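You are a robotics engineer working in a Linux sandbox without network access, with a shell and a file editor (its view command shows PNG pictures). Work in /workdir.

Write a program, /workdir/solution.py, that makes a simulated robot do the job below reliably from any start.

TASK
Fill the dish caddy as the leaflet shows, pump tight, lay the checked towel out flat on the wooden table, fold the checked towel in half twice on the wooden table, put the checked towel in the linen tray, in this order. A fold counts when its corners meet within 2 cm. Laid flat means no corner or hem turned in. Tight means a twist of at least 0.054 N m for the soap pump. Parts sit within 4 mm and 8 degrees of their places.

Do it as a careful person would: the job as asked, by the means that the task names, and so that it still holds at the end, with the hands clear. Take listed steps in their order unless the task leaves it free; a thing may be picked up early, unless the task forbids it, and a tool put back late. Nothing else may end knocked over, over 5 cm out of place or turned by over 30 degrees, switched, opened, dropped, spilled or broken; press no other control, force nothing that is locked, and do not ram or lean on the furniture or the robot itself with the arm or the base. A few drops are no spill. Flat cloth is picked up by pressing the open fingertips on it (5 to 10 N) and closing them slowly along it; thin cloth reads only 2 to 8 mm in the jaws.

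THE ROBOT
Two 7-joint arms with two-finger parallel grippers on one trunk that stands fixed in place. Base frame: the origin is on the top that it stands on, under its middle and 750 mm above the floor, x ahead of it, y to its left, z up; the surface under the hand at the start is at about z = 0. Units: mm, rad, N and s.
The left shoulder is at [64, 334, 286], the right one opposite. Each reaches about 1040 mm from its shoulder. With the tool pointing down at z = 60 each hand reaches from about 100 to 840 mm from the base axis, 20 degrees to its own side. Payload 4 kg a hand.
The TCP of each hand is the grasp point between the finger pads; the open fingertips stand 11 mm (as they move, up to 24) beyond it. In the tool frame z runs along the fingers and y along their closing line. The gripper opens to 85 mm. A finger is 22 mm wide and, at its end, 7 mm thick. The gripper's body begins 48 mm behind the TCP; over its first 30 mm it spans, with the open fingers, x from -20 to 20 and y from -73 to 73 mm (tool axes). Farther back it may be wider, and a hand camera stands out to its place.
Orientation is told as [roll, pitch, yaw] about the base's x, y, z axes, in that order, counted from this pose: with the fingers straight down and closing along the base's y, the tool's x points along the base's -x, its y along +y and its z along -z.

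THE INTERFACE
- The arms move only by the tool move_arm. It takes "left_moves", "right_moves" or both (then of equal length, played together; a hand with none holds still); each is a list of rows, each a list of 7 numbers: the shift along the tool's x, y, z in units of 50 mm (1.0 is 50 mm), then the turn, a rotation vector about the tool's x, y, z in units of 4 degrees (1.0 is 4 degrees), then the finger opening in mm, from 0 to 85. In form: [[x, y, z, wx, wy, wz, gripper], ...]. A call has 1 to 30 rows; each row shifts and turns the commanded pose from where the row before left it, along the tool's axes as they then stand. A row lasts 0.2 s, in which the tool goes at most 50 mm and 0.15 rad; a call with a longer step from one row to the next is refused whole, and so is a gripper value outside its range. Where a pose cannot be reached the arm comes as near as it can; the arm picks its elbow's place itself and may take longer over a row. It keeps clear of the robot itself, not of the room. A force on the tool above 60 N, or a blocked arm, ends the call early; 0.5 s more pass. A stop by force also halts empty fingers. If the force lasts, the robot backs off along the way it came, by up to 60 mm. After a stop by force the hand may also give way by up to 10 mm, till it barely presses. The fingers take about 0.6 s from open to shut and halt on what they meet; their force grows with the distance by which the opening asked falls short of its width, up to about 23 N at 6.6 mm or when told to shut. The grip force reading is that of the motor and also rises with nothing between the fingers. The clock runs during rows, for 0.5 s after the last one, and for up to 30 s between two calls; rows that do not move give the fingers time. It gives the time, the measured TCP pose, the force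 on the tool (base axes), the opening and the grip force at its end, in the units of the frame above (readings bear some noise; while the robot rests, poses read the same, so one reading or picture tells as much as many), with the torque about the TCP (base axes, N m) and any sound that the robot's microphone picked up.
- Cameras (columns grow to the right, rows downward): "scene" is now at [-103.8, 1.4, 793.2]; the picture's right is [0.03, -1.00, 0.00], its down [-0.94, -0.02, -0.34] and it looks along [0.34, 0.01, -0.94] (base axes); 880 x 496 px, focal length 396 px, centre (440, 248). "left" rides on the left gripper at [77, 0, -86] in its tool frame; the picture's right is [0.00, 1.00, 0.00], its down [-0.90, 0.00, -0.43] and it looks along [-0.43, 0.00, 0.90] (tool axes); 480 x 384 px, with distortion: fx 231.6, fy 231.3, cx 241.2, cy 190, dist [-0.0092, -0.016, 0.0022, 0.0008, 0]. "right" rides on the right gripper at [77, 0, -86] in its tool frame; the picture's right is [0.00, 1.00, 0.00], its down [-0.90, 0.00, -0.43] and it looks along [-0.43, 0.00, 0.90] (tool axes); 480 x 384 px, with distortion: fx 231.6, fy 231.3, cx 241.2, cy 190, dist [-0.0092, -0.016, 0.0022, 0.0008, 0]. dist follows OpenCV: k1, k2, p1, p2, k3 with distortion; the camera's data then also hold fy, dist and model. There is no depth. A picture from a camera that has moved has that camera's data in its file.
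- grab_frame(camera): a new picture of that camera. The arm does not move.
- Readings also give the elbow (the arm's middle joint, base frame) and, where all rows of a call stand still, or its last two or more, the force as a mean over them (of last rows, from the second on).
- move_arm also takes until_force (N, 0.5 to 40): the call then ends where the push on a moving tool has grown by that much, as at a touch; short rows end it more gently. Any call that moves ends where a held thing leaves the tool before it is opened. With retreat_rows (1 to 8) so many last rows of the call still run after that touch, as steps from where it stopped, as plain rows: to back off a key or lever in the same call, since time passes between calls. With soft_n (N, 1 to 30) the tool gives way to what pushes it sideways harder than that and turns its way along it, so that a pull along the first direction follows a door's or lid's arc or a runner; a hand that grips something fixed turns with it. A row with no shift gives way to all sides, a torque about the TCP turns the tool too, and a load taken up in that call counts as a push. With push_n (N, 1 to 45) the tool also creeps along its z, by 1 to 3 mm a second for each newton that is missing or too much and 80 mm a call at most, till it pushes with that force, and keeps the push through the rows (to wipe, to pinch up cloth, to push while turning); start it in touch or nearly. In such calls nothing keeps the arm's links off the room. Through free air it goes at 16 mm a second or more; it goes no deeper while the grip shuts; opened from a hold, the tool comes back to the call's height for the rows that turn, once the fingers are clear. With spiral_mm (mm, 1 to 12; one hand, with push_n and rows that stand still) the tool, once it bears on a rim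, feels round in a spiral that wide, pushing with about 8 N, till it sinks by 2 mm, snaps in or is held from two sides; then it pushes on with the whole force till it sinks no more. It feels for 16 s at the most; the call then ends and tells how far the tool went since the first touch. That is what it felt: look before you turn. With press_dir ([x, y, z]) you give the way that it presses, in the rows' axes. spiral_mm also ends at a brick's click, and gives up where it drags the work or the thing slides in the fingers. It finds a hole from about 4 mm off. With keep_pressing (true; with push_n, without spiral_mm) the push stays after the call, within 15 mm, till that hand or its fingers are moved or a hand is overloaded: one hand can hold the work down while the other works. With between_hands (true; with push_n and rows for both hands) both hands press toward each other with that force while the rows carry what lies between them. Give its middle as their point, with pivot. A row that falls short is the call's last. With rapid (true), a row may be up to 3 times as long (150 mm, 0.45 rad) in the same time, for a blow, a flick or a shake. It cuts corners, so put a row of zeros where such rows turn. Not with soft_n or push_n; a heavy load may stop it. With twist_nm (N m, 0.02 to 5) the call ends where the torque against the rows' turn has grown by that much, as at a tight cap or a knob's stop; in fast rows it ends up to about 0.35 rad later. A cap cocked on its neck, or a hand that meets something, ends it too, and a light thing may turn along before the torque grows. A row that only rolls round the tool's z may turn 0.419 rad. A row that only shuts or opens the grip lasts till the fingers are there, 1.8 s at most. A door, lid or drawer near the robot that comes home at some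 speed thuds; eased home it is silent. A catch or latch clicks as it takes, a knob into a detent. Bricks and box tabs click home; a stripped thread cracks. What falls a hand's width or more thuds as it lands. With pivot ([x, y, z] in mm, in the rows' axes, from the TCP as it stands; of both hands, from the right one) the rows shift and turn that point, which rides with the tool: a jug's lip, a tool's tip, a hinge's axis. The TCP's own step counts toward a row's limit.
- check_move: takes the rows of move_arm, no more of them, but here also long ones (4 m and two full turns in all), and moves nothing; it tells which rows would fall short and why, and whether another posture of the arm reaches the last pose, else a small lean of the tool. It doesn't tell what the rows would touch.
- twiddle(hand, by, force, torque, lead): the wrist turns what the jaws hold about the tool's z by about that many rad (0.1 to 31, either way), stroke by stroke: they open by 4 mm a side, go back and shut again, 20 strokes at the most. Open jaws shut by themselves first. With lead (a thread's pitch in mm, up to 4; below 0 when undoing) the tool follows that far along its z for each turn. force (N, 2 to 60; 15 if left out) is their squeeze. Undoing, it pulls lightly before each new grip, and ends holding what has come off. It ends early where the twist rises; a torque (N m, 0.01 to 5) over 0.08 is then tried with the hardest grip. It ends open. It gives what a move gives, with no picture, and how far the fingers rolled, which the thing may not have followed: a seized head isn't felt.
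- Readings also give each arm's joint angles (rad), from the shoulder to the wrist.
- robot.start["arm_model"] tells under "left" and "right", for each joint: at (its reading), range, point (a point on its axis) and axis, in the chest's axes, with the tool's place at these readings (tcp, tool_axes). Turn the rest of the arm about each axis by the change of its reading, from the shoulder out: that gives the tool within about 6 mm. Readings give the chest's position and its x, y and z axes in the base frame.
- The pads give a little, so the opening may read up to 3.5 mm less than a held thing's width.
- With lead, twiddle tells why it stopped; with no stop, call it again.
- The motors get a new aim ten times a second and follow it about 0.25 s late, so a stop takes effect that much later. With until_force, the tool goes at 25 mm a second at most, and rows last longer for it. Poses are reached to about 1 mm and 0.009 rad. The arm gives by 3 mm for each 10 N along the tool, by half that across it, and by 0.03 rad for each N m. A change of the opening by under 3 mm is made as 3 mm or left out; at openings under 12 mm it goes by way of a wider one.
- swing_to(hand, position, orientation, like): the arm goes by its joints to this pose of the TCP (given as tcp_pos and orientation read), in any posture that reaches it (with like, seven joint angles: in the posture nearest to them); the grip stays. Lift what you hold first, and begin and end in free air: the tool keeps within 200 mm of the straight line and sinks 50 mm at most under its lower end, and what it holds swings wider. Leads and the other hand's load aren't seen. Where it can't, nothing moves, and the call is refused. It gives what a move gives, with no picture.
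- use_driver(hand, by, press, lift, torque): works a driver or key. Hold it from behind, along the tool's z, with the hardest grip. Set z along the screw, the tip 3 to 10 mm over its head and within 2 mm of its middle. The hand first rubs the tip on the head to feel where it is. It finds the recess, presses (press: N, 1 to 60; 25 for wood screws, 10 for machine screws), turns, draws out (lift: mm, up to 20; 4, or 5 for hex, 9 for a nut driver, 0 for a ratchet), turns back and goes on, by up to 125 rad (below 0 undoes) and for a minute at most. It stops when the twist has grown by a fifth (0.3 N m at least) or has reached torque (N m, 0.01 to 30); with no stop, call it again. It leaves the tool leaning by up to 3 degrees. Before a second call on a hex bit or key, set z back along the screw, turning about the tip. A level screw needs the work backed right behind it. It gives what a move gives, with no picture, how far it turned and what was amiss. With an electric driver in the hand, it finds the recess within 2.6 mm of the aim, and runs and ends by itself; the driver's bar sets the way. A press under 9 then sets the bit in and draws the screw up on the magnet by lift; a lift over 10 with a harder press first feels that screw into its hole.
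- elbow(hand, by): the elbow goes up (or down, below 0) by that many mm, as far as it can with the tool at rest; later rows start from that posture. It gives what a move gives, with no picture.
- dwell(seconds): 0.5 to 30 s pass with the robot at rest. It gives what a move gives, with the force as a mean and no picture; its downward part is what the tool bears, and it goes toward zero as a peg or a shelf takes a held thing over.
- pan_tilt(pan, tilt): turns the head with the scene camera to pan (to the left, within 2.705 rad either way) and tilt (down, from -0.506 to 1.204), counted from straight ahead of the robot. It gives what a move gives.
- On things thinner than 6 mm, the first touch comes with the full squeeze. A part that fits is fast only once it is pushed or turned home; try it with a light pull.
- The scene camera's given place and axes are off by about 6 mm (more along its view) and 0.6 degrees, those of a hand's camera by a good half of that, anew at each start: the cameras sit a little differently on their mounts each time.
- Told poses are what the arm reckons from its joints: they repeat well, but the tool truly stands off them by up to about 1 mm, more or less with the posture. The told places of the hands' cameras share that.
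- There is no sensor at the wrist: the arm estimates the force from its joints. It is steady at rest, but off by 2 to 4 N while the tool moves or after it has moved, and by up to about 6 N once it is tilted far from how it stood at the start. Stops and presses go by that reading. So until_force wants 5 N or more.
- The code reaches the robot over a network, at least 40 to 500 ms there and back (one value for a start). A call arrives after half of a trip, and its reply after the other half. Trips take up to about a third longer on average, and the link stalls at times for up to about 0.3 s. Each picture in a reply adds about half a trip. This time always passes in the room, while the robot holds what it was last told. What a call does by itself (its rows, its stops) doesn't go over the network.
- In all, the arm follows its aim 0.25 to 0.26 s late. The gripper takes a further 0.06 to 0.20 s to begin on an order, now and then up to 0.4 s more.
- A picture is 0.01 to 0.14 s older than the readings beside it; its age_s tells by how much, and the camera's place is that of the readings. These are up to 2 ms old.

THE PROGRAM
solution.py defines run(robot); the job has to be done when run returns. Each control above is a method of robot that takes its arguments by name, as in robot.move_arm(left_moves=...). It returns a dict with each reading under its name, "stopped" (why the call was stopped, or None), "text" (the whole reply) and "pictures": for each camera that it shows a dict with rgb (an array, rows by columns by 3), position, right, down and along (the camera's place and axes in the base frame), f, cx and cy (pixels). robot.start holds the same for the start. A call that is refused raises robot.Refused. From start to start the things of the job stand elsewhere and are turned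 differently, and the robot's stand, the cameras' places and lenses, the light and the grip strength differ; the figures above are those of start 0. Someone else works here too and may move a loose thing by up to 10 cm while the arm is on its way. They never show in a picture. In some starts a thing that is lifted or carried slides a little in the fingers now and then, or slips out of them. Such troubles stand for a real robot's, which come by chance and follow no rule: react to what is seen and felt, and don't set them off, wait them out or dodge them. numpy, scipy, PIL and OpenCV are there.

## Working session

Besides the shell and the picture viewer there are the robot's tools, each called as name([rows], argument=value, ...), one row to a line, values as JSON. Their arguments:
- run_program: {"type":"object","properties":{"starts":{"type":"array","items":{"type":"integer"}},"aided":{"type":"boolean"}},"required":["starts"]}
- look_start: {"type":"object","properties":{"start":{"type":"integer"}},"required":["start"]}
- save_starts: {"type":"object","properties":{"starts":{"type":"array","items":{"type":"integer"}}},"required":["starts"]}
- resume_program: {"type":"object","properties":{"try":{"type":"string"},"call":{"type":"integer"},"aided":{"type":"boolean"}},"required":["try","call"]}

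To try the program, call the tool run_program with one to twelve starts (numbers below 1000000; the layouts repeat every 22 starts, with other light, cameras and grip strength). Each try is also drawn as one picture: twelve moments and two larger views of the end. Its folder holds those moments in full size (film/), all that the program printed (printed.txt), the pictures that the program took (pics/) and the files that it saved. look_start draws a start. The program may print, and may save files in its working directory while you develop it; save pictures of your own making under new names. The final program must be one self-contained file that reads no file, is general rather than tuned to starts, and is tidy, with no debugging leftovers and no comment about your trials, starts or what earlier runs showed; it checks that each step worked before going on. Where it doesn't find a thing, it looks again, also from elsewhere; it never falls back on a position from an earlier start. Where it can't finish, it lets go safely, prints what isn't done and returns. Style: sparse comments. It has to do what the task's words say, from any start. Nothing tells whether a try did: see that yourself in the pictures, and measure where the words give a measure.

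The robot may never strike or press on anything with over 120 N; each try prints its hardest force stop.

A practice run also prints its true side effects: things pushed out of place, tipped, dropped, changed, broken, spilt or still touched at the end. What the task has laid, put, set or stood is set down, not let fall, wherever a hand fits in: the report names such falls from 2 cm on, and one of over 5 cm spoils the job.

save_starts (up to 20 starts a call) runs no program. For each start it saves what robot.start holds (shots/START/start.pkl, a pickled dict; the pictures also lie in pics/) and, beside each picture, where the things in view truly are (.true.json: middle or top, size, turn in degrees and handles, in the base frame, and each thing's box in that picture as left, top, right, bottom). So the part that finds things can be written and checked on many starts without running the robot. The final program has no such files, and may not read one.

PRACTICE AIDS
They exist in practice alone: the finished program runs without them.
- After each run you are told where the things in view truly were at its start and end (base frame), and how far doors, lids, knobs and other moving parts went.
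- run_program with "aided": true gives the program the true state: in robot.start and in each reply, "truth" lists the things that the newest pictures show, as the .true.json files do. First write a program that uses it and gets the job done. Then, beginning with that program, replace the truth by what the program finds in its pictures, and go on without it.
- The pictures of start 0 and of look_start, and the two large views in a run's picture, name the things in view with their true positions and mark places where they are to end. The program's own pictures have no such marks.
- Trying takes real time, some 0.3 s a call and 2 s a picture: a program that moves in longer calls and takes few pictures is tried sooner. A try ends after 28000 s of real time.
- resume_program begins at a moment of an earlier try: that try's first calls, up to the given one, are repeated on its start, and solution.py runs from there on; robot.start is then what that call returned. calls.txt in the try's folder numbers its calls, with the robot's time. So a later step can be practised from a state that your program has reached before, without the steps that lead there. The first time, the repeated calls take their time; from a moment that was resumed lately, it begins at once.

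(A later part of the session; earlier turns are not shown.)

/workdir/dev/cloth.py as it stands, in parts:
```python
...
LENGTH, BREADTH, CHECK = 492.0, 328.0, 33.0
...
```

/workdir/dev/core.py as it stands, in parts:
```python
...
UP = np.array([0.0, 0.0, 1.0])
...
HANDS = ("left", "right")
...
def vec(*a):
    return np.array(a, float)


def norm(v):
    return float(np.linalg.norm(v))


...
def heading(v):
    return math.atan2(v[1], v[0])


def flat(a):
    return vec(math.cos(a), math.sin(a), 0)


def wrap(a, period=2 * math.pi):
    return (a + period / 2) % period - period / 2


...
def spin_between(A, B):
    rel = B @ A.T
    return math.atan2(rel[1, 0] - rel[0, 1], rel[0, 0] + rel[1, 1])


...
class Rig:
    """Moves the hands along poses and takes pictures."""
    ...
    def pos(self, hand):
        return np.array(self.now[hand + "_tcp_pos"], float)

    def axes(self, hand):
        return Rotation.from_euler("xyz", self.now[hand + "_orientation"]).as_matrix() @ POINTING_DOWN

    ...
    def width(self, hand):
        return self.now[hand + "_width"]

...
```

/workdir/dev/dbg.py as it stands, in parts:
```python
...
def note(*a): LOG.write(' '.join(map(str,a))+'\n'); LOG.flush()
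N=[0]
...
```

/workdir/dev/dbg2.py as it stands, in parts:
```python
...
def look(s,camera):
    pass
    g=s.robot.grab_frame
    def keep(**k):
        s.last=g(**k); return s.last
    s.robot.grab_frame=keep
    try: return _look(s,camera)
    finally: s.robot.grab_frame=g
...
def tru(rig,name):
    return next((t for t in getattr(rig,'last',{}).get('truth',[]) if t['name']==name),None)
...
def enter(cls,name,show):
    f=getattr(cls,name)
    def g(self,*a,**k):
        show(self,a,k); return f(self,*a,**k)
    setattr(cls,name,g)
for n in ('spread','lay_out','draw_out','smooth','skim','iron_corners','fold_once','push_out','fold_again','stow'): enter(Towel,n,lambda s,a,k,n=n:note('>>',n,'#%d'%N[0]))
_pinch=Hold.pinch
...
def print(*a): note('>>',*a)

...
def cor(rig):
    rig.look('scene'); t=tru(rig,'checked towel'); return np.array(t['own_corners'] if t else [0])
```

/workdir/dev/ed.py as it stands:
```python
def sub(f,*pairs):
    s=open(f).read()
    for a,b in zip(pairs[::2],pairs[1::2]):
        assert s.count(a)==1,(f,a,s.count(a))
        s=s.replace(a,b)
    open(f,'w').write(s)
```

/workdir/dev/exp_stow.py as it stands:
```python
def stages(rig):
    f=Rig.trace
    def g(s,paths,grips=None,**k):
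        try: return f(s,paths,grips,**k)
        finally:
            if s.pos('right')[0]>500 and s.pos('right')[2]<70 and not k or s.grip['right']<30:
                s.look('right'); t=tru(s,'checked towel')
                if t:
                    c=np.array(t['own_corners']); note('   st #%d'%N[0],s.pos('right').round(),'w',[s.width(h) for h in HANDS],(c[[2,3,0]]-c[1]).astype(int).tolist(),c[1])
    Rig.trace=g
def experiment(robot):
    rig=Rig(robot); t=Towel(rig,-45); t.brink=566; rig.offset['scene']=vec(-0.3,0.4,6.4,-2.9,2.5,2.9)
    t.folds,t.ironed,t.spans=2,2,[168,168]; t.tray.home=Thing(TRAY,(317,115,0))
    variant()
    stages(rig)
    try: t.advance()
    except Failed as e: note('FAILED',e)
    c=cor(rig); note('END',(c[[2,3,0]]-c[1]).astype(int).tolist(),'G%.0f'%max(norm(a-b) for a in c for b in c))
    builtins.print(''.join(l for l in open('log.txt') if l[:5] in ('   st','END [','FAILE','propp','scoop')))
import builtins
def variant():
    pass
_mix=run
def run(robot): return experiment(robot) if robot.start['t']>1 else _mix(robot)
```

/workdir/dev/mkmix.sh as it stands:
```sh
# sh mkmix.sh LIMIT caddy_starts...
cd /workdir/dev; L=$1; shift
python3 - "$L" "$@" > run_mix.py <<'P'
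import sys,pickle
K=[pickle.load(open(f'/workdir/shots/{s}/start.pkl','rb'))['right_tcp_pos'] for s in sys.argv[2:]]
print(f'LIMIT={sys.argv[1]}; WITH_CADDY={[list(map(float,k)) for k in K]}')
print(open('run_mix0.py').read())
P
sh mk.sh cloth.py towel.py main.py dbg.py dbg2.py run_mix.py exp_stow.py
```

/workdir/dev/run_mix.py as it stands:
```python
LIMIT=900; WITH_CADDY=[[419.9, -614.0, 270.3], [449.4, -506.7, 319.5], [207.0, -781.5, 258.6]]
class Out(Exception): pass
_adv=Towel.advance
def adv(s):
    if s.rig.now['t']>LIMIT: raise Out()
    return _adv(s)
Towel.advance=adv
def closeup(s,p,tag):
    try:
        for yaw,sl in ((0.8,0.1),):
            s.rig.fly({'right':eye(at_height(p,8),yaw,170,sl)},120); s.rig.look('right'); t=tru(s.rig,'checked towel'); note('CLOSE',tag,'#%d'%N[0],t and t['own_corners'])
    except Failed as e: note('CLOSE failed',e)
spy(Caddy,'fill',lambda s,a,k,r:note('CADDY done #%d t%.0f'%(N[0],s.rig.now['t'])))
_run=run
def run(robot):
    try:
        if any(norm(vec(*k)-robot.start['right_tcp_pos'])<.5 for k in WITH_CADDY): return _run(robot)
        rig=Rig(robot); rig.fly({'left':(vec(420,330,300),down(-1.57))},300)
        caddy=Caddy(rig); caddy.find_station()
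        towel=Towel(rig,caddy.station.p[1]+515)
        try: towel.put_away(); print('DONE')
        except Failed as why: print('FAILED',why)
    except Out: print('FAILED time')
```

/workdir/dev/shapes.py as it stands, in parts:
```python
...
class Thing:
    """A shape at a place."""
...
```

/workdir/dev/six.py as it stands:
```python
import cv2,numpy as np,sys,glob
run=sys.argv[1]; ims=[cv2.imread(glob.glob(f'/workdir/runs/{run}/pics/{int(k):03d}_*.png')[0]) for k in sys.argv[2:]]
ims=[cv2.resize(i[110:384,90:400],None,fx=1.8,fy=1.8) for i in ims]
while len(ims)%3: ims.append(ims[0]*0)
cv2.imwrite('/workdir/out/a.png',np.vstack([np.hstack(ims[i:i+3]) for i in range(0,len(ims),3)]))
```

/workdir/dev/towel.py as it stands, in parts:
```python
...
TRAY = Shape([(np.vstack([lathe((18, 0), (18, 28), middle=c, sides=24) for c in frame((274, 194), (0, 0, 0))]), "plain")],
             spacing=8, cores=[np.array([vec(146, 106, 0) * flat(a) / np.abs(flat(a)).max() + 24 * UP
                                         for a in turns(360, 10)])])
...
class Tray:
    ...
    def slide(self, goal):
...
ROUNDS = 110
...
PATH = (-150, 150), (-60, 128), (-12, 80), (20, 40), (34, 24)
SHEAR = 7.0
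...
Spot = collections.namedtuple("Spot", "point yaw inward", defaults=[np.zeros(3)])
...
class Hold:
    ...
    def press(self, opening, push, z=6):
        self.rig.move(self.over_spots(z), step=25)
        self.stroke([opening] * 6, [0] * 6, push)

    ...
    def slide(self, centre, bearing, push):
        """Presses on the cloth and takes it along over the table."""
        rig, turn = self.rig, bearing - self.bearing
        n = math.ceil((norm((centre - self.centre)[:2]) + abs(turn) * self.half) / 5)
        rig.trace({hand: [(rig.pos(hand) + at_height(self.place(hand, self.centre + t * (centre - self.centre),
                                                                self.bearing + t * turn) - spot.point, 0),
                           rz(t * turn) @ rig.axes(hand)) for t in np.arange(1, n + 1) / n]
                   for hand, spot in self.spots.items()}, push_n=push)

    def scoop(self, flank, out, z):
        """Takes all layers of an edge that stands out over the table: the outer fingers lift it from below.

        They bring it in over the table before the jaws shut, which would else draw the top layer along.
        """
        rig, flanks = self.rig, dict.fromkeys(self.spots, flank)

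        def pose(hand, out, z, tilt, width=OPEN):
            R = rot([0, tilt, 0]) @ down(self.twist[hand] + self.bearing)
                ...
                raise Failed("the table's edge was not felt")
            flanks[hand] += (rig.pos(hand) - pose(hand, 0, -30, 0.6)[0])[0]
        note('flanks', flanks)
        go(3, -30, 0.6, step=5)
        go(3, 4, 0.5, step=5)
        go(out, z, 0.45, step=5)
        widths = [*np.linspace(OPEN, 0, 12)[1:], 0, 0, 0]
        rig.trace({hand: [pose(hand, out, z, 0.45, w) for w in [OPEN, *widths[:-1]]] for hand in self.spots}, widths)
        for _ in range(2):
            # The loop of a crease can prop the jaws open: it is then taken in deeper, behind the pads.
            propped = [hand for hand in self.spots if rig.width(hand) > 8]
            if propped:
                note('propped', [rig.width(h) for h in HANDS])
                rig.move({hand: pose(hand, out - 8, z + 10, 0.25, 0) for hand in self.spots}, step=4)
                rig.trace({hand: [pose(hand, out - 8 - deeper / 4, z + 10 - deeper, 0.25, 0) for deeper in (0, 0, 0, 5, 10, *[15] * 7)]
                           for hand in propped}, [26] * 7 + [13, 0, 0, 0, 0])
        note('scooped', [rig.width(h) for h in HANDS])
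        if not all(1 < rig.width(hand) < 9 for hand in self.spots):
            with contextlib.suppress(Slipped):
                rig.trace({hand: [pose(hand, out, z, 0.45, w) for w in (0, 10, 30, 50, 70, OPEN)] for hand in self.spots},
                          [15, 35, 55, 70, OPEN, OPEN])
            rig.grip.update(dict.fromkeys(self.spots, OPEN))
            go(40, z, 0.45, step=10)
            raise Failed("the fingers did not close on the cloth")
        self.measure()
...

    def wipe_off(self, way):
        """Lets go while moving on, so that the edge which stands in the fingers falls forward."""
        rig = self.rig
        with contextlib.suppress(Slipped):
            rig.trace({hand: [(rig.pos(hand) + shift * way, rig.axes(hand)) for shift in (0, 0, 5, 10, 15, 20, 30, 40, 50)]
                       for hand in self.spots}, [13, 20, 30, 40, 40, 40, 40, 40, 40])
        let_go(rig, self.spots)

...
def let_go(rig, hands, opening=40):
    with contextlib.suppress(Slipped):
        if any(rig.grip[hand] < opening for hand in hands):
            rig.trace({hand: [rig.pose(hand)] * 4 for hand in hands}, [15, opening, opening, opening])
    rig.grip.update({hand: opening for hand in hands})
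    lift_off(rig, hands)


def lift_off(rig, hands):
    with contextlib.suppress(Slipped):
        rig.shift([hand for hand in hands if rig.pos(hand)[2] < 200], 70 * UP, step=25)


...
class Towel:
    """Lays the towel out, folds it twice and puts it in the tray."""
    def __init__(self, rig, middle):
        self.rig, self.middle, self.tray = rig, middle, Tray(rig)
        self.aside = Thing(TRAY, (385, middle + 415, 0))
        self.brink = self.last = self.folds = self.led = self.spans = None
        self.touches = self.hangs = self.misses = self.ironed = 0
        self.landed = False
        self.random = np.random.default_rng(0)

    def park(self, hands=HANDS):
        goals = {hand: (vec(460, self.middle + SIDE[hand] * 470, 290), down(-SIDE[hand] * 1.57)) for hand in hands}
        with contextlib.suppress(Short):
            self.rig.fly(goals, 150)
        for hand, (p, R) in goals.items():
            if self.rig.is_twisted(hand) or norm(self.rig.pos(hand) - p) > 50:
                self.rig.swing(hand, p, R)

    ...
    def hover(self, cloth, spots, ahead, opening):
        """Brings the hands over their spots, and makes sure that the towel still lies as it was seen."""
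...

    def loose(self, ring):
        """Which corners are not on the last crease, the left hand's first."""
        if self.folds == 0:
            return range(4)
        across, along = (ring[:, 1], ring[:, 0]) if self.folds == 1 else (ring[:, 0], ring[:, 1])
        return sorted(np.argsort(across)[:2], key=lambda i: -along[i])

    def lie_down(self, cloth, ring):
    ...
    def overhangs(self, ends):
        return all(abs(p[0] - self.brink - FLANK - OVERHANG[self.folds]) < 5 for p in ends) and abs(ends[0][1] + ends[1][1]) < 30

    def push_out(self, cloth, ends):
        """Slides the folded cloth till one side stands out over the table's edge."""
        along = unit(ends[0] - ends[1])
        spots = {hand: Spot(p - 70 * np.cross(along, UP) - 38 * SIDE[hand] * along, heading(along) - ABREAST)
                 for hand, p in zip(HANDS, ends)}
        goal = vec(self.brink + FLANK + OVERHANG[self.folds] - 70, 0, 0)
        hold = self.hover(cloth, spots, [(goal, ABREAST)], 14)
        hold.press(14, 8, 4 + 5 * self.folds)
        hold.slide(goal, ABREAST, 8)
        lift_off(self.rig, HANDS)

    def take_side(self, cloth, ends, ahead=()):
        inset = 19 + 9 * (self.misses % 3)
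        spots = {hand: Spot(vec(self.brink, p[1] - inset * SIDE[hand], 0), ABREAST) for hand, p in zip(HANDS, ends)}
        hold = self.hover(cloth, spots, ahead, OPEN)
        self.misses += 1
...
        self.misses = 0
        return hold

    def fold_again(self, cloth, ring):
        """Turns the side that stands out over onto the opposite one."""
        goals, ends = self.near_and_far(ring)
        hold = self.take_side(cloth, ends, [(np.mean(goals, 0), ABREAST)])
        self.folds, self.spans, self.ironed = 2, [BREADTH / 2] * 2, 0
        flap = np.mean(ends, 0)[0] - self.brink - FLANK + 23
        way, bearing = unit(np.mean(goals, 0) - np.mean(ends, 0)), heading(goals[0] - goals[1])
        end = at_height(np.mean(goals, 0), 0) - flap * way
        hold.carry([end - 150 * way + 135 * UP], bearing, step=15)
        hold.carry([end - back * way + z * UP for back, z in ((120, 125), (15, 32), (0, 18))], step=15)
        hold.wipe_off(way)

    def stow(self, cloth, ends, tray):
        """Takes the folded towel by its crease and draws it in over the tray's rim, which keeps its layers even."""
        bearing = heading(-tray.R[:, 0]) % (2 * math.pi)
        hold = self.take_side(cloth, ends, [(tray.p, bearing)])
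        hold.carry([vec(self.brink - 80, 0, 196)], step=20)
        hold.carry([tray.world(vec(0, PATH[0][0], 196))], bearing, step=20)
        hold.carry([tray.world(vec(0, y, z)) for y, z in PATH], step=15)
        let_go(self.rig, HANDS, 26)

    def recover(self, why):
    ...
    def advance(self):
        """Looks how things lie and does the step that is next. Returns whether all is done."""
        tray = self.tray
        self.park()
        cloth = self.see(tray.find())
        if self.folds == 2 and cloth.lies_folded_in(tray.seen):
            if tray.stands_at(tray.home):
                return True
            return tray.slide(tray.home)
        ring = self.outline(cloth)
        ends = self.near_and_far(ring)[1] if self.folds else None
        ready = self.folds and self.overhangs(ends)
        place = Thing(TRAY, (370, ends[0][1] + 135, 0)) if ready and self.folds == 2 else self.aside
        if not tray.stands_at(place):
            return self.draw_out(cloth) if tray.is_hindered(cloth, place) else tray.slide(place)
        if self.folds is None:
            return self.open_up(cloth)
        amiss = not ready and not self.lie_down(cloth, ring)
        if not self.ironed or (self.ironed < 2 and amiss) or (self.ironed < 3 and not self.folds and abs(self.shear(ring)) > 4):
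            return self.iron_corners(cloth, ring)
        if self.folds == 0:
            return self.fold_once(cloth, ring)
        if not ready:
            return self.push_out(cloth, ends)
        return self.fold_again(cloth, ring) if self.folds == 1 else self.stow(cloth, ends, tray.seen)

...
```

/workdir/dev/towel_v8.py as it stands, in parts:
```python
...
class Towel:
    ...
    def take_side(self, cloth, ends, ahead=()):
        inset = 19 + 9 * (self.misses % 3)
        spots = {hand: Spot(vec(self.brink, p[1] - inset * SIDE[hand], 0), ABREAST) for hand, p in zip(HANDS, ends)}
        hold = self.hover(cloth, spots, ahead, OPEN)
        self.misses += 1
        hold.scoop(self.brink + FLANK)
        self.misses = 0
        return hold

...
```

resume_program(try="102_start29", call=263, aided=true)

```text
start 29: the program ran to its end; ended at 784 s after 33 calls; force stops 0; side effects: towel tray was pushed out of place; green towel is still touched; picture: runs/108_start29/film.png
truly, at the start (base frame, mm): drip cup middle [481.0, -604.0, 23.0], turned 128.0 degrees; palm brush middle [471.0, -479.0, 41.0], turned 126.0 degrees; dish sponge middle [387.0, -635.0, 34.0], turned 90.0 degrees; soap flask middle [395.0, -549.0, 57.0], turned 123.0 degrees; soap pump middle [361.0, -460.0, 28.0], turned 107.0 degrees; checked towel middle [275.0, -228.0, 19.0], its own corners [[319.0, -322.0, 1.0], [369.0, -229.0, 22.0], [141.0, -181.0, 1.0], [156.0, -148.0, 20.0]], 22% lying open; wooden table top [165.0, -230.0, 0.0], turned -90.0 degrees; towel tray top [317.0, 117.0, 4.0], turned 115.0 degrees; caddy board middle [365.0, -560.0, 35.0], turned 90.0 degrees; dish caddy middle [260.0, -560.0, 22.0], turned 90.0 degrees; linen tray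 middle [317.0, 117.0, 14.0], turned 115.0 degrees
truly, at the end (base frame, mm): drip cup middle [481.0, -604.0, 23.0], turned 128.0 degrees; dish sponge middle [387.0, -635.0, 34.0], turned 90.0 degrees; soap flask middle [395.0, -549.0, 57.0], turned 123.0 degrees; soap pump middle [361.0, -460.0, 28.0], turned 107.0 degrees; checked towel middle [508.0, -6.0, 10.0], its own corners [[454.0, -136.0, 6.0], [433.0, -123.0, 1.0], [431.0, -126.0, 2.0], [438.0, -128.0, 3.0]], 22% lying open; wooden table top [165.0, -230.0, 0.0], turned -90.0 degrees; towel tray top [370.0, 257.0, 4.0], turned 90.0 degrees; linen tray middle [370.0, 257.0, 14.0], turned 90.0 degrees
   st #2 [ 460. -515.  289.] w [84.8, 0.0] [[-1, -3, 2], [5, -3, 3], [6, -4, 5]] [ 428. -117.    1.]
   st #8 [ 575. -106.   69.] w [84.8, 85.2] [[-1, -3, 2], [5, -3, 3], [6, -4, 5]] [ 428. -117.    1.]
   st #10 [ 566. -107.   -2.] w [84.8, 85.2] [[-1, -3, 2], [5, -3, 3], [6, -4, 5]] [ 428. -117.    1.]
   st #12 [ 554. -105.    2.] w [85.2, 85.2] [[-1, -3, 2], [5, -3, 3], [6, -4, 5]] [ 428. -117.    1.]
   st #16 [ 546. -107.    4.] w [84.8, 85.2] [[-1, -3, 2], [5, -3, 3], [6, -4, 5]] [ 428. -117.    1.]
   st #18 [ 543. -106.   33.] w [85.2, 85.2] [[-1, -3, 2], [5, -3, 3], [6, -4, 5]] [ 428. -117.    1.]
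   st #20 [ 528. -107.   42.] w [85.2, 85.2] [[-1, -3, 2], [4, -3, 3], [6, -4, 5]] [ 428. -117.    1.]
   st #22 [ 572. -106.   35.] w [10.8, 13.2] [[-2, -3, 2], [5, -5, 2], [9, -8, 5]] [ 427. -116.    1.]
propped [10.8, 13.2]
   st #24 [ 559. -106.   47.] w [9.6, 4.4] [[-1, -3, 2], [6, -4, 2], [9, -7, 4]] [ 428. -119.    1.]
   st #26 [ 556. -106.   33.] w [12.8, 6.4] [[-2, -2, 1], [5, -4, 2], [19, -13, 5]] [ 427. -119.    1.]
propped [12.8, 6.4]
   st #28 [ 559. -107.   46.] w [12.8, 4.4] [[-1, -3, 1], [6, -5, 2], [22, -13, 5]] [ 432. -122.    1.]
   st #30 [ 558. -106.   46.] w [11.6, 4.4] [[-2, -3, 1], [5, -5, 2], [21, -13, 5]] [ 433. -123.    1.]
scooped [11.6, 4.4]
   st #32 [ 558. -106.   46.] w [11.6, 4.4] [[-2, -3, 1], [5, -5, 2], [21, -13, 5]] [ 433. -123.    1.]
FAILED move_arm was refused: row 1 steps farther than a row can; nothing moved
END [[-2, -3, 1], [5, -5, 2], [21, -13, 5]] G25
```

```bash
cd /workdir; python3 dev/six.py 108_start29 $(ls runs/108_start29/pics | grep right.png | cut -c1-3 | tail -n +8 | head -9)
```

```text
(no output)
```

View /workdir/out/a.png

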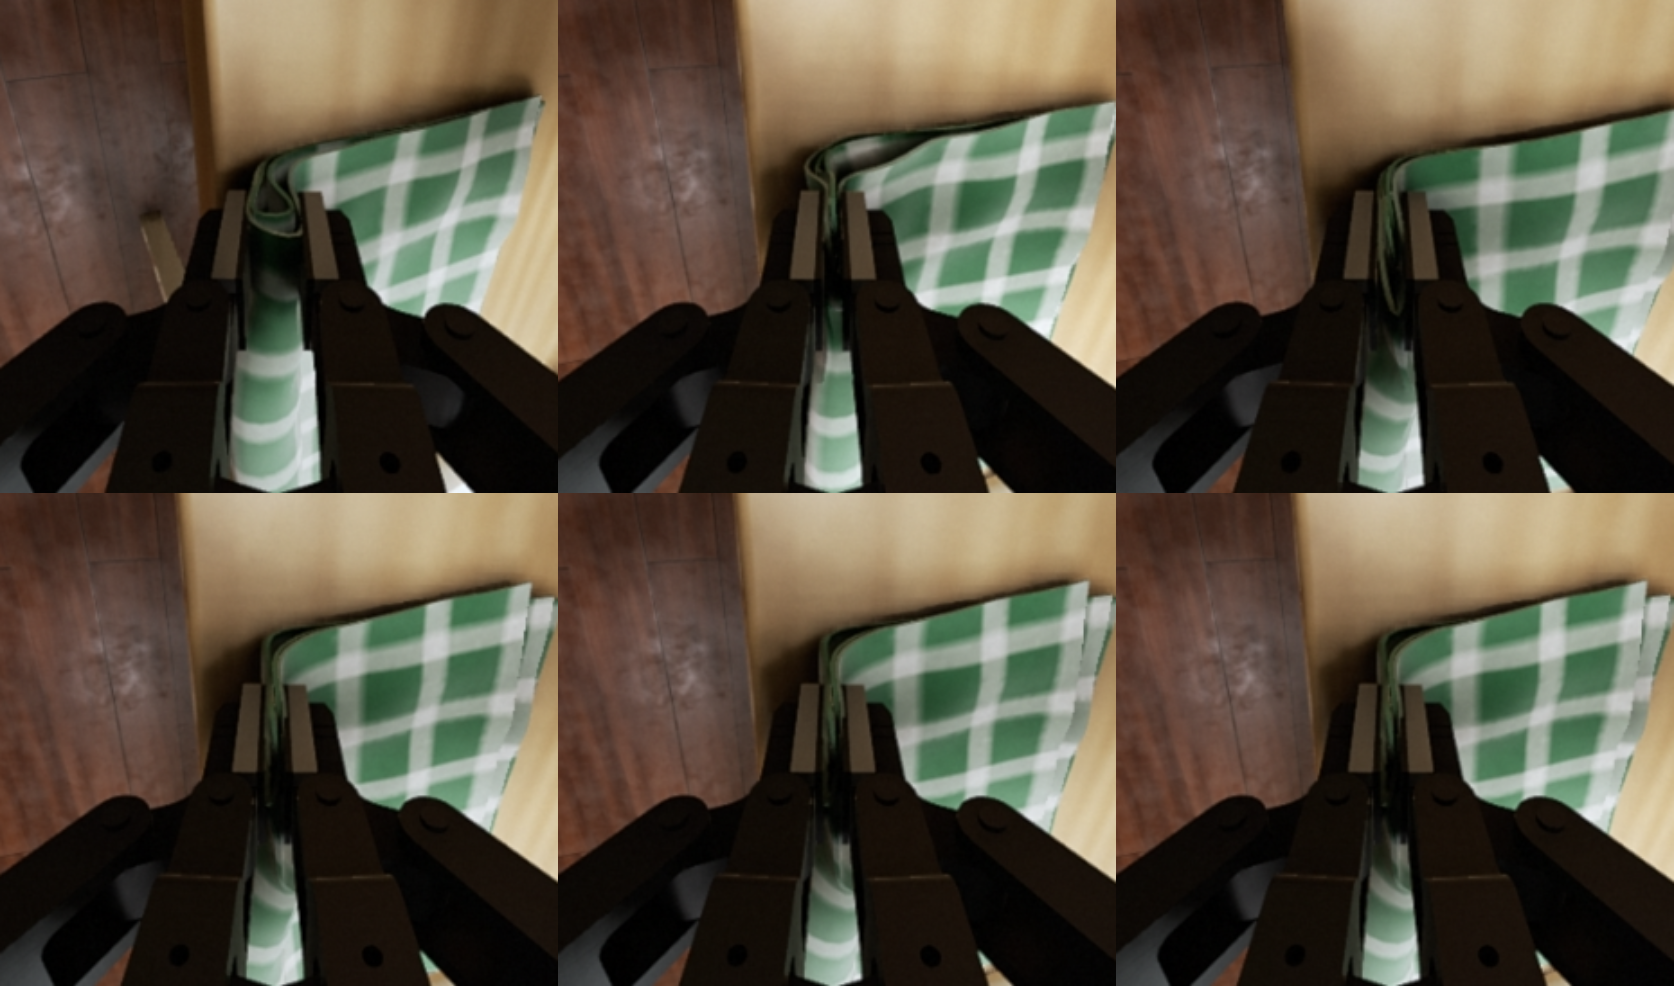

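```bash
cd /workdir/dev; cat > e_.py <<'P'
from ed import sub
import re
s=open('towel.py').read()
a=s.index("        for _ in range(2):\n            # The loop of a crease"); b=s.index("        note('scooped'")
open('towel.py','w').write(s[:a]+s[b:])
sub('towel.py',
'''FLANK, OVERHANG, BITE = 7.0, {1: 18.0, 2: 28.0}, {1: (-9, 11), 2: (-11, 14)}''','''FLANK, OVERHANG = 7.0, {1: 18.0, 2: 22.0}''',
'''    def scoop(self, flank, out, z):''','''    def scoop(self, flank, out=-7, z=11):''',
'''hold.scoop(self.brink + FLANK, *BITE[self.folds])''','''hold.scoop(self.brink + FLANK)''',
'''        n = math.ceil((norm((centre - self.centre)[:2]) + abs(turn) * self.half) / 5)
''','''        n = math.ceil((norm((centre - self.centre)[:2]) + abs(turn) * max(self.half, 55)) / 5)
''',
'''PATH = (-150, 150), (-60, 128), (-12, 80), (20, 40), (34, 24)''','''PATH = (-150, 160), (-60, 136), (-8, 86), (28, 42), (44, 24)''',
'''        self.brink = self.last = self.folds = self.led = self.spans = None''','''        self.brink = self.last = self.folds = self.led = self.spans = self.facing = None''',
'''        self.folds, self.spans, self.ironed = 2, [BREADTH / 2] * 2, 0
''','''        self.folds, self.spans, self.facing, self.ironed = 2, [BREADTH / 2] * 2, math.pi, 0
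''',
'''    def stow(self, cloth, ends, tray):
        """Takes the folded towel by its crease and draws it in over the tray's rim, which keeps its layers even."""
''','''    def turn_round(self, cloth, ring):
        """Turns the folded towel under one pressing hand, till its open side faces the table's edge."""
        rig, centre, turn = self.rig, ring.mean(0), -self.facing % (2 * math.pi)
        hand, goal = HANDS[int(centre[1] < -60)], vec(self.brink - 165, 0, 0)
        hold = self.hover(cloth, {hand: Spot(centre, self.facing)}, [(goal, turn)], 80)
        hold.press(80, 8, 12)
        before = rig.axes(hand)
        try:
            hold.slide(goal, turn, 8)
        finally:
            self.facing += spin_between(before, rig.axes(hand))
        lift_off(rig, [hand])

    def stow(self, cloth, ends, tray):
        """Takes the folded towel by its open side, all corners together, and draws it in over the tray's rim."""
''',
'''        let_go(self.rig, HANDS, 26)
''','''        hold.wipe_off(tray.R[:, 1] * 0.65 + 0.2 * UP, 20)
''',
'''    def wipe_off(self, way):''','''    def wipe_off(self, way, opening):''',
'''[13, 20, 30, 40, 40, 40, 40, 40, 40])
        let_go(rig, self.spots)''','''[13, 20, min(opening, 30), *[opening] * 6])
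        let_go(rig, self.spots, opening)''',
'''        hold.wipe_off(way)''','''        hold.wipe_off(way, 40)''',
'''    def loose(self, ring):
        """Which corners are not on the last crease, the left hand's first."""
        if self.folds == 0:
            return range(4)
        across, along = (ring[:, 1], ring[:, 0]) if self.folds == 1 else (ring[:, 0], ring[:, 1])
        return sorted(np.argsort(across)[:2], key=lambda i: -along[i])
''','''    def loose(self, ring):
        """Which corners are not on the last crease, the left hand's first."""
        if self.folds == 0:
            return range(4)
        across, along = (ring[:, 1], ring[:, 0]) if self.folds == 1 else (-ring @ flat(self.facing), ring[:, 1])
        return sorted(np.argsort(across)[:2], key=lambda i: -along[i])
''',
'''        ready = self.folds and self.overhangs(ends)
''','''        if self.folds == 2:
            self.facing += wrap(heading(ring[1] - ring[2]) - self.facing, math.pi)
        askew = self.folds == 2 and math.cos(self.facing) < 0.9
        ready = self.folds and not askew and self.overhangs(ends)
''',
'''        if not ready:
            return self.push_out''','''        if askew:
            return self.turn_round(cloth, ring)
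        if not ready:
            return self.push_out''',
'''        return all(abs(p[0] - self.brink - FLANK - OVERHANG[self.folds]) < 5 for p in ends) and abs(ends[0][1] + ends[1][1]) < 30
''','''        off = [abs(p[0] - self.brink - FLANK - OVERHANG[self.folds]) for p in ends]
        return max(off) < min(4 + self.pushes, 10) and abs(ends[0][1] + ends[1][1]) < 30
''',
'''        hold.press(14, 8, 4 + 5 * self.folds)
''','''        self.pushes += 1
        hold.press(14, 8, 4 + 5 * self.folds)
''',
'''self.touches = self.hangs = self.misses = self.ironed = 0''','''self.touches = self.hangs = self.misses = self.ironed = self.pushes = 0''',
)
s=open('exp_stow.py').read()
a=s.index('def stages'); b=s.index('import builtins')
s='''def stages(rig):
    f=Rig.trace
    def g(s,paths,grips=None,**k):
        try: return f(s,paths,grips,**k)
        finally:
            if 'push_n' in k or ON and (s.pos('left')[0]>500 and s.pos('left')[2]<70 and not k and s.pos('left')[2]>20 or s.grip['left']<30):
                s.look('left'); t=tru(s,'checked towel')
                if t:
                    c=np.array(t['own_corners']); note('   st #%d'%N[0],s.pos('left').round(),'w',[s.width(h) for h in HANDS],(c[[2,3,0]]-c[1]).astype(int).tolist(),c[1])
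    Rig.trace=g
ON=[]
enter(Towel,'stow',lambda *a:ON.append(1))
def experiment(robot):
    rig=Rig(robot); t=Towel(rig,-45); t.brink=566; rig.offset['scene']=vec(-0.3,0.4,6.4,-2.9,2.5,2.9)
    t.folds,t.ironed,t.spans,t.facing=2,2,[168,168],math.pi; t.tray.home=Thing(TRAY,(317,115,0))
    variant(t)
    stages(rig)
    try:
        for _ in range(7):
            if not ON: t.advance()
        ON.clear(); t.park()
    except Failed as e: note('FAILED',e)
    c=cor(rig); note('END',(c[[2,3,0]]-c[1]).astype(int).tolist(),'G%.0f'%max(norm(a-b) for a in c for b in c))
    builtins.print(''.join(l for l in open('log.txt') if l[:5] in ('   st','END [','FAILE','propp','scoop') or l[:2]=='>>'))
import builtins
def variant(t): pass
_mix=run
def run(robot): return experiment(robot) if robot.start['t']>1 else _mix(robot)
'''
open('exp_stow.py','w').write(s)
sub('dbg2.py',"'fold_again','stow')","'fold_again','turn_round','stow')")
P
python3 e_.py; python3 - <<'P'
from ed import sub
sub('towel.py','''        hold.scoop(self.brink + FLANK)
        self.misses = 0
''','''        hold.scoop(self.brink + FLANK)
        self.misses = self.pushes = 0
''')
P
sh mkmix.sh 2900 31 21 35
```

```text
(no output)
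```

resume_program(try="102_start29", call=263, aided=true)

```text
start 29: the program ran to its end; ended at 914 s after 82 calls; force stops 0; side effects: towel tray was pushed out of place; picture: runs/109_start29/film.png
truly, at the start (base frame, mm): drip cup middle [481.0, -604.0, 23.0], turned 128.0 degrees; palm brush middle [471.0, -479.0, 41.0], turned 126.0 degrees; dish sponge middle [387.0, -635.0, 34.0], turned 90.0 degrees; soap flask middle [395.0, -549.0, 57.0], turned 123.0 degrees; soap pump middle [361.0, -460.0, 28.0], turned 107.0 degrees; checked towel middle [275.0, -228.0, 19.0], its own corners [[319.0, -322.0, 1.0], [369.0, -229.0, 22.0], [141.0, -181.0, 1.0], [156.0, -148.0, 20.0]], 22% lying open; wooden table top [165.0, -230.0, 0.0], turned -90.0 degrees; towel tray top [317.0, 117.0, 4.0], turned 115.0 degrees; caddy board middle [365.0, -560.0, 35.0], turned 90.0 degrees; dish caddy middle [260.0, -560.0, 22.0], turned 90.0 degrees; linen tray middle [317.0, 117.0, 14.0], turned 115.0 degrees
truly, at the end (base frame, mm): drip cup middle [481.0, -604.0, 23.0], turned 128.0 degrees; palm brush middle [471.0, -479.0, 41.0], turned 126.0 degrees; dish sponge middle [387.0, -635.0, 34.0], turned 90.0 degrees; soap flask middle [395.0, -549.0, 57.0], turned 123.0 degrees; soap pump middle [361.0, -460.0, 28.0], turned 107.0 degrees; checked towel middle [361.0, 258.0, 8.0], its own corners [[243.0, 333.0, 12.0], [246.0, 342.0, 5.0], [247.0, 342.0, 7.0], [245.0, 338.0, 7.0]], 26% lying open; wooden table top [165.0, -230.0, 0.0], turned -90.0 degrees; towel tray top [369.0, 257.0, 4.0], turned 90.0 degrees; caddy board middle [365.0, -560.0, 35.0], turned 90.0 degrees; dish caddy middle [260.0, -560.0, 22.0], turned 90.0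 degrees; linen tray middle [369.0, 257.0, 14.0], turned 90.0 degrees
>> slide #2 [369.9 255.9  -0. ] 89.9 s0.64 [370.0, 257.0, 14.0] 90.0 -> [385. 370.   0.]
>> turn_round #12
   st #19 [516.  -1.  21.] w [80.0, 0.0] [[-1, -3, 2], [5, -3, 3], [6, -4, 5]] [ 428. -117.    1.]
   st #22 [403.  -2.  16.] w [80.8, 0.0] [[1, 2, 2], [-5, 3, 3], [-8, 5, 4]] [499. 105.   1.]
>> push_out #27
   st #34 [425.  75.  28.] w [14.0, 14.0] [[2, 2, 2], [-4, 4, 3], [-7, 6, 6]] [499. 105.   1.]
   st #36 [526.  83.  27.] w [14.0, 14.0] [[2, 2, 1], [-3, 3, 7], [-6, 5, 9]] [595. 119.  -5.]
>> slide #41 [385.3 368.7   0. ] 89.7 s0.74 [385.0, 370.0, 14.0] 90.0 -> [370. 258.   0.]
>> stow #51
   st #56 [575. 104.  66.] w [84.8, 84.8] [[1, 2, 2], [-4, 3, 7], [-7, 6, 9]] [596. 120.  -5.]
   st #63 [545. 103.  34.] w [84.8, 84.8] [[1, 3, 4], [-3, 5, 1], [-5, 8, 2]] [588. 116.  25.]
   st #65 [533. 104.  39.] w [84.8, 84.8] [[1, 2, 4], [-1, 4, 3], [-4, 7, 4]] [576. 116.  34.]
   st #67 [578. 103.  33.] w [4.4, 4.0] [[1, 1, 3], [0, 4, 4], [0, 6, 5]] [579. 113.  34.]
scooped [4.4, 4.0]
   st #69 [547. 102.  75.] w [4.4, 4.0] [[-1, 1, 3], [-2, 4, 2], [-3, 6, 3]] [548. 112.  77.]
   st #71 [485. 101. 220.] w [4.4, 4.0] [[-1, 1, 3], [-2, 4, 3], [-3, 6, 3]] [487. 111. 222.]
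   st #73 [266. 106. 219.] w [4.4, 4.0] [[2, -1, 2], [-2, -2, 1], [-3, -3, 2]] [254. 108. 222.]
   st #75 [272. 300.  48.] w [4.4, 4.0] [[1, -1, 1], [-2, -2, 1], [-3, -3, 2]] [260. 302.  53.]
   st #77 [271. 333.  58.] w [20.4, 20.0] [[1, 0, 2], [-1, -4, 2], [-3, -9, 7]] [246. 342.   5.]
   st #79 [271. 332. 128.] w [20.4, 20.0] [[1, 0, 2], [-1, -4, 2], [-3, -9, 7]] [246. 342.   5.]
END [[1, 0, 2], [-1, -4, 2], [-3, -9, 7]] G12
```

```bash
cd /workdir; ls runs/109_start29/pics | grep png | tr '\n' ' '
```

```text
313_scene.png 323_scene.png 327_scene.png 330_left.png 333_left.png 338_scene.png 342_scene.png 345_left.png 347_left.png 352_scene.png 362_scene.png 365_scene.png 367_left.png 374_left.png 376_left.png 378_left.png 380_left.png 382_left.png 384_left.png 386_left.png 389_left.png 391_left.png 394_scene.png 
```

```bash
cd /workdir; cat dev/seen.py; python3 - <<'P'
import glob,re
for d in sorted(glob.glob('runs/10[23]_*')):
    L=open(d+'/log.txt').read().split('\n'); last=None; pend=None
    for l in L:
        m=re.match(r'see #(\d+) t\d+ a([\d.]+)',l)
        if m:
            if pend: print(d[5:],pend,'->',m[1],m[2],pin); pend=None
            last=(m[1],m[2])
        if l.startswith('>> lay_out'): pend=last; pin=''
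        if l.startswith('pinch'): pin=l[5:]
        if l.startswith('>> towel') and pend: pend=None
P
```

```text
# python3 dev/seen.py x0 x1 y0 y1 res cols run:call,call ...
import sys; sys.path.insert(0,'/workdir/dev'); from util import *
exec(open('/workdir/dev/core.py').read())
x0,x1,y0,y1,res,cols=map(float,sys.argv[1:7]); ims=[]
for a in sys.argv[7:]:
    run,ks=a.split(':')
    for k in ks.split(','):
        v=View(pic(picfile(run,int(k)))); uv=v.project(level_grid((x0,y0),(x1,y1),res,4)[::-1,::-1]).astype(np.float32)
        im=cv2.remap(v.rgb,uv[...,0],uv[...,1],cv2.INTER_CUBIC); cv2.putText(im,run[-3:]+':'+k,(3,14),0,.5,(255,0,0),1); ims.append(im)
save('a',grid(ims,int(cols)))
102_start22 ('97', '0.81') -> 114 1.00  #104 l[519. 160.] y175 w2.9/40.6 r[ 513. -239.] y173 w2.2/41.9
102_start23 ('282', '0.76') -> 299 0.97  #289 l[442. 156.] y190 w2.3/39.5 r[ 524. -267.] y192 w1.7/33.7
102_start23 ('311', '0.82') -> 328 1.00  #318 l[467. 181.] y179 w2.3/40.6 r[ 517. -200.] y188 w1.7/39.7
102_start24 ('95', '0.94') -> 112 0.99  #102 l[519. 152.] y183 w2.6/36.6 r[ 521. -285.] y174 w2.6/36.0
102_start25 ('81', '0.73') -> 98 0.94  #88 l[441. 191.] y198 w2.0/30.7 r[ 522. -240.] y185 w2.3/29.8
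102_start25 ('134', '0.88') -> 155 0.89  #141 l[240. 135.] y182 w4.1/40.9 r[ 251. -277.] y178 w4.1/38.1
102_start25 ('155', '0.89') -> 172 1.00  #162 l[489. 173.] y183 w2.0/32.5 r[ 488. -268.] y178 w2.3/32.9
102_start26 ('194', '0.88') -> 211 1.01  #201 l[477. 184.] y185 w1.2/24.4 r[ 529. -255.] y183 w2.4/23.5
102_start26 ('342', '0.53') -> 359 0.90  #349 l[281. 140.] y215 w2.9/5.1 r[ 516. -182.] y221 w2.4/14.7
102_start27 ('173', '0.92') -> 190 1.01  #180 l[520. 153.] y179 w2.8/4.4 r[ 519. -292.] y179 w1.6/42.8
102_start29 ('120', '0.91') -> 137 1.00  #127 l[521. 152.] y185 w2.4/27.2 r[ 518. -291.] y176 w2.0/29.9
102_start37 ('424', '0.89') -> 441 1.01  #431 l[519. 149.] y178 w1.9/13.3 r[ 502. -294.] y174 w1.9/44.1
103_start21 ('367', '0.77') -> 384 0.97  #374 l[479. 164.] y182 w2.0/20.8 r[ 508. -249.] y179 w2.4/21.9
103_start22 ('229', '0.82') -> 246 0.99  #236 l[525. 131.] y175 w2.5/36.2 r[ 452. -302.] y162 w2.2/34.8
103_start28 ('97', '0.77') -> 114 0.95  #104 l[503. 168.] y183 w2.0/30.4 r[ 523. -240.] y181 w2.3/38.3
103_start28 ('126', '0.90') -> 143 0.97  #133 l[250. 199.] y173 w2.7/10.9 r[ 258. -231.] y187 w2.3/41.1
103_start28 ('290', '0.83') -> 307 0.99  #297 l[477. 172.] y190 w2.7/9.9 r[ 516. -262.] y184 w2.3/33.7
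103_start28 ('363', '0.88') -> 380 0.93  #370 l[522. 138.] y176 w2.3/39.6 r[ 515. -300.] y177 w2.3/27.8
103_start30 ('102', '0.77') -> 119 0.93  #109 l[523. 106.] y175 w3.6/2.8 r[ 459. -281.] y165 w2.4/30.6
103_start30 ('142', '0.87') -> 159 0.99  #149 l[508. 167.] y182 w2.9/13.0 r[ 512. -271.] y176 w2.9/8.9
103_start31 ('409', '0.73') -> 426 0.92  #416 l[527.  53.] y155 w2.3/18.2 r[ 401. -326.] y160 w2.3/21.0
103_start32 ('127', '0.81') -> 144 1.00  #134 l[536. 121.] y181 w2.3/37.4 r[ 536. -276.] y184 w2.3/36.8
103_start33 ('104', '0.85') -> 121 0.99  #111 l[508. 234.] y185 w2.5/27.6 r[ 521. -206.] y178 w2.5/27.9
103_start34 ('121', '0.89') -> 138 0.87  #128 l[250. 141.] y176 w2.4/19.1 r[ 261. -298.] y189 w1.5/19.5
103_start34 ('152', '0.86') -> 171 0.88  #159 l[200. 168.] y179 w2.4/19.8 r[ 262. -262.] y174 w3.5/17.6
103_start34 ('171', '0.88') -> 188 0.99  #178 l[523. 126.] y169 w2.4/19.4 r[ 454. -305.] y165 w2.0/13.0
103_start34 ('252', '0.91') -> 269 0.98  #259 l[511. 165.] y182 w2.9/6.2 r[ 524. -260.] y183 w2.4/19.8
```

```bash
cd /workdir; python3 dev/seen.py 150 600 -340 260 1.9 6 102_start23:282,299,311,328 102_start25:81,98,134,155 102_start26:342,359 103_start28:97,114,126,143,290,307,363,380 103_start30:102,119 103_start31:409,426 103_start34:121,138,152,171,171,188,252,269
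```

```text
(no output)
```

View /workdir/out/a.png

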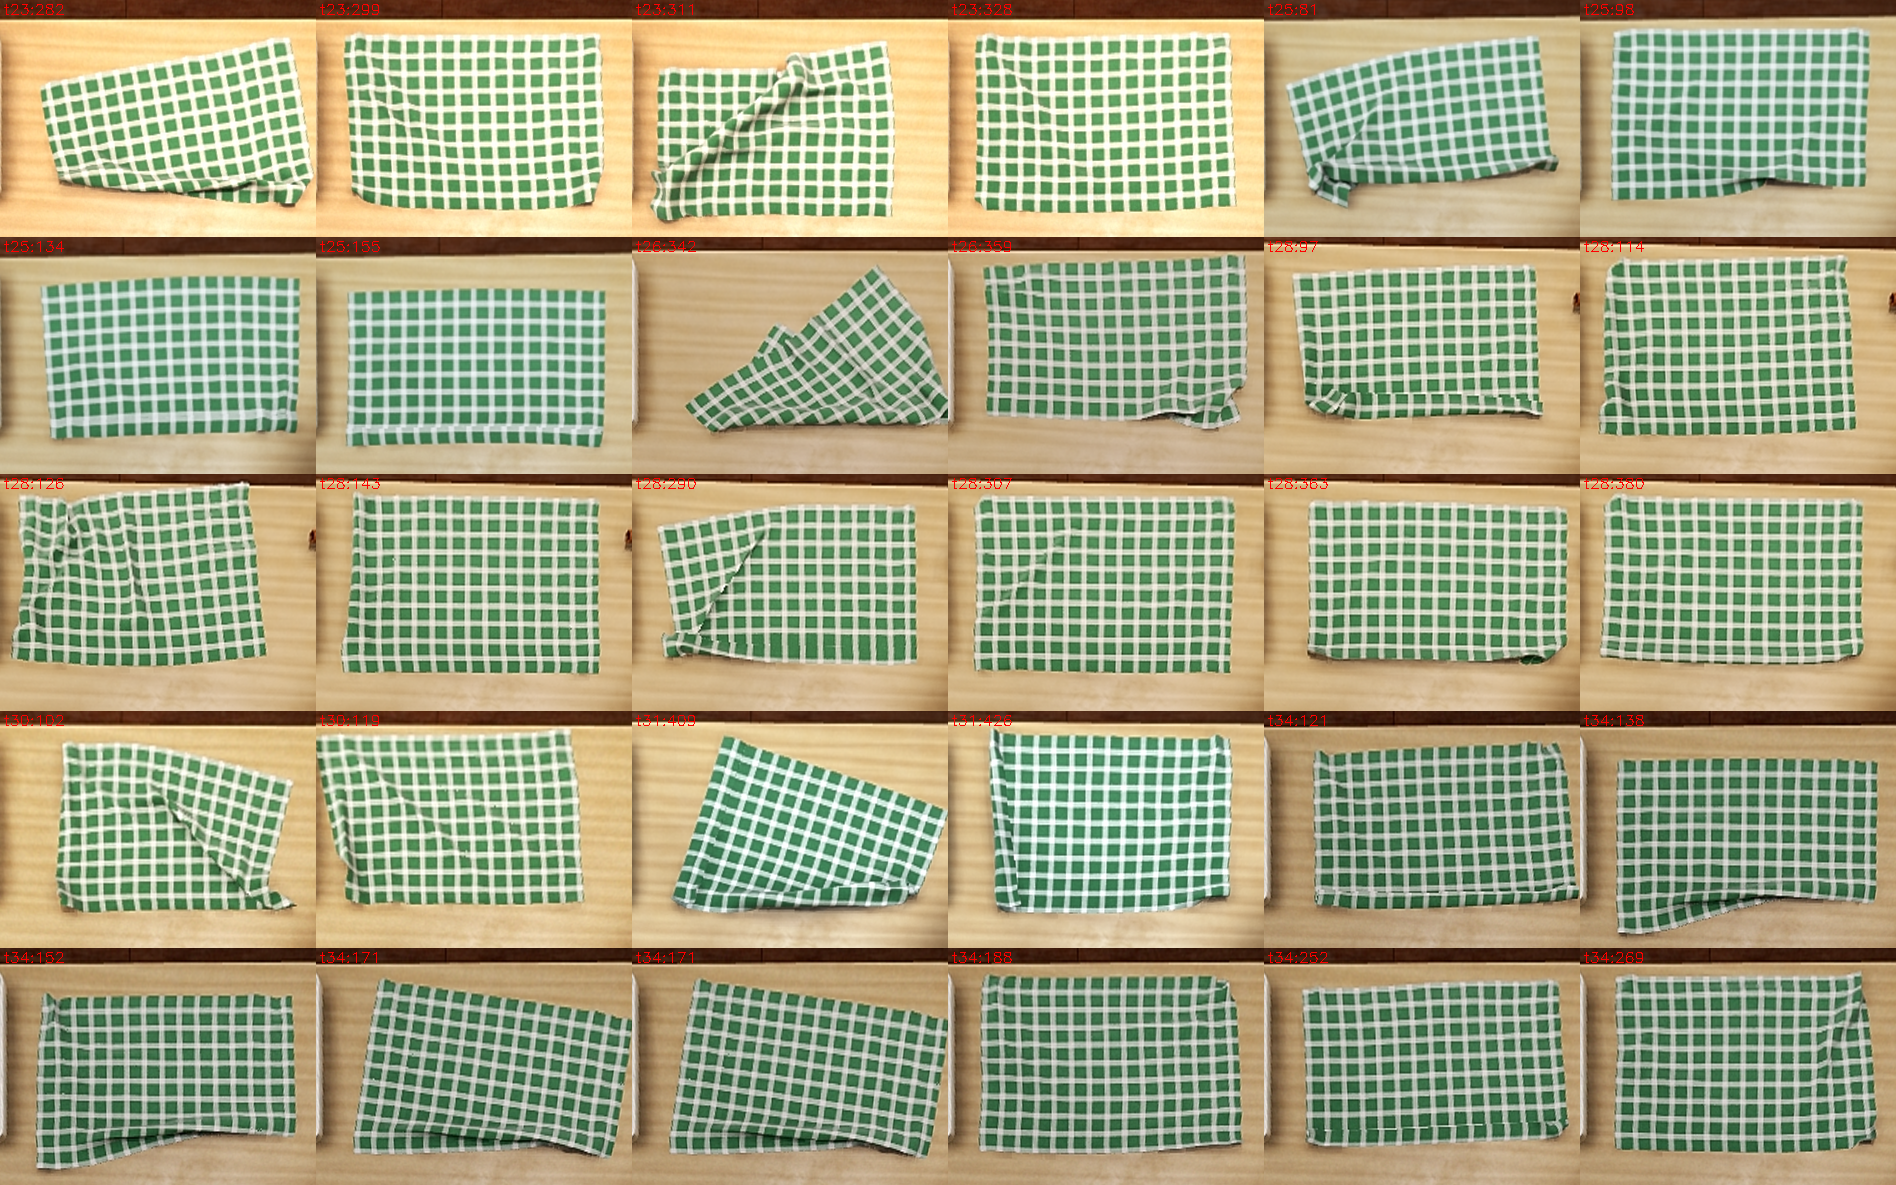

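```bash
cd /workdir; grep -n -B4 -A3 "swing_to was" runs/103_start21/log.txt | cut -c1-260 | head -50; grep -n -B6 -A3 "swing_to was" runs/103_start35/log.txt | cut -c1-260| head -40; grep -n -i -B2 "swing_to" runs/103_start35/calls.txt | cut -c1-400 | head -20;  grep -n -i -B2 "swing_to" runs/103_start21/calls.txt | cut -c1-400 | head -30; grep -c swing_to runs/10[123]*/calls.txt
```

```text
28-align #145 [-0.1 -0.1 -0.2] [-0.   0.2 -0.1] seat [ 258.5 -491.5   62.5] el 683.9 
29-align #147 [ 0.3 -0.2  0. ] [ 0.1  0.1 -0.2] seat [ 258.5 -491.5   62.5] el 678.9 
30-lower 0.3 [ 258.9 -491.7   81.8]
31-inspect #157 flask True [ 258.2 -491.5   63.1] t0 s0.48 [-0.3  0.   0.6] yaw 90 caddy [ 258.8 -559.4    0. ] 0.3
32:  #161 STOP swing_to was refused: it found no way th [85.2, 85.2]
33:>> pump: swing_to was refused: it found no way there; nothing moved
34-EMPTY 85.2 85.0 0.1
35:  #167 STOP swing_to was refused: it found no way th [85.2, 85.2]
36:>> pump: swing_to was refused: it found no way there; nothing moved
37-EMPTY 85.2 85.0 0.1
38:  #173 STOP swing_to was refused: it found no way th [85.2, 85.2]
39:>> pump: swing_to was refused: it found no way there; nothing moved
40-EMPTY 85.2 85.0 0.1
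41-took #187 pump w 29.2 28.2 held [ 0.4  0.  17.3] [-127.    -0.1 -127.3]
42-lower -1.8 [ 459.9 -630.6   55.6]
16-took #80 palm brush w 31.6 26.0 held [13.2  0.1 28.1] [   0.2 -139.8    0.3]
17-align #85 [-0.6  0.  -0.3] [ 0.  0. -0.] seat [ 259.3 -625.3   51. ] el 584.0 
18-align #87 [-0.   0.1 -0.1] [-0.  0.  0.] seat [ 259.3 -625.3   51. ] el 577.0 
19-lower 1.4 [ 267.8 -625.2   81.7]
20-inspect #97 palm brush True [ 258.9 -626.3   52.1] t0 s0.52 [-0.4 -0.9  1.1] yaw 180 caddy [ 259.8 -560.8    0. ] -0.4
21-took #108 sponge w 44.9 6.6 held [ 6.5  0.1 26.4] [-110.8 -110.9   29.4]
22:  #111 STOP swing_to was refused: it found no way th [85.3, 44.5]
23:>> sponge: swing_to was refused: it found no way there; nothing moved
runs/101_start1/calls.txt:4
runs/101_start15/calls.txt:3
runs/101_start17/calls.txt:5
runs/101_start2/calls.txt:6
runs/101_start21/calls.txt:0
runs/102_start21/calls.txt:3
runs/102_start23/calls.txt:3
runs/102_start24/calls.txt:2
runs/102_start25/calls.txt:4
runs/102_start26/calls.txt:5
runs/102_start27/calls.txt:4
runs/102_start29/calls.txt:2
runs/102_start31/calls.txt:1
runs/102_start37/calls.txt:2
runs/103_start21/calls.txt:0
runs/103_start22/calls.txt:3
runs/103_start28/calls.txt:2
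runs/103_start30/calls.txt:4
runs/103_start31/calls.txt:2
runs/103_start32/calls.txt:3
runs/103_start33/calls.txt:4
runs/103_start34/calls.txt:4
runs/103_start35/calls.txt:0
```

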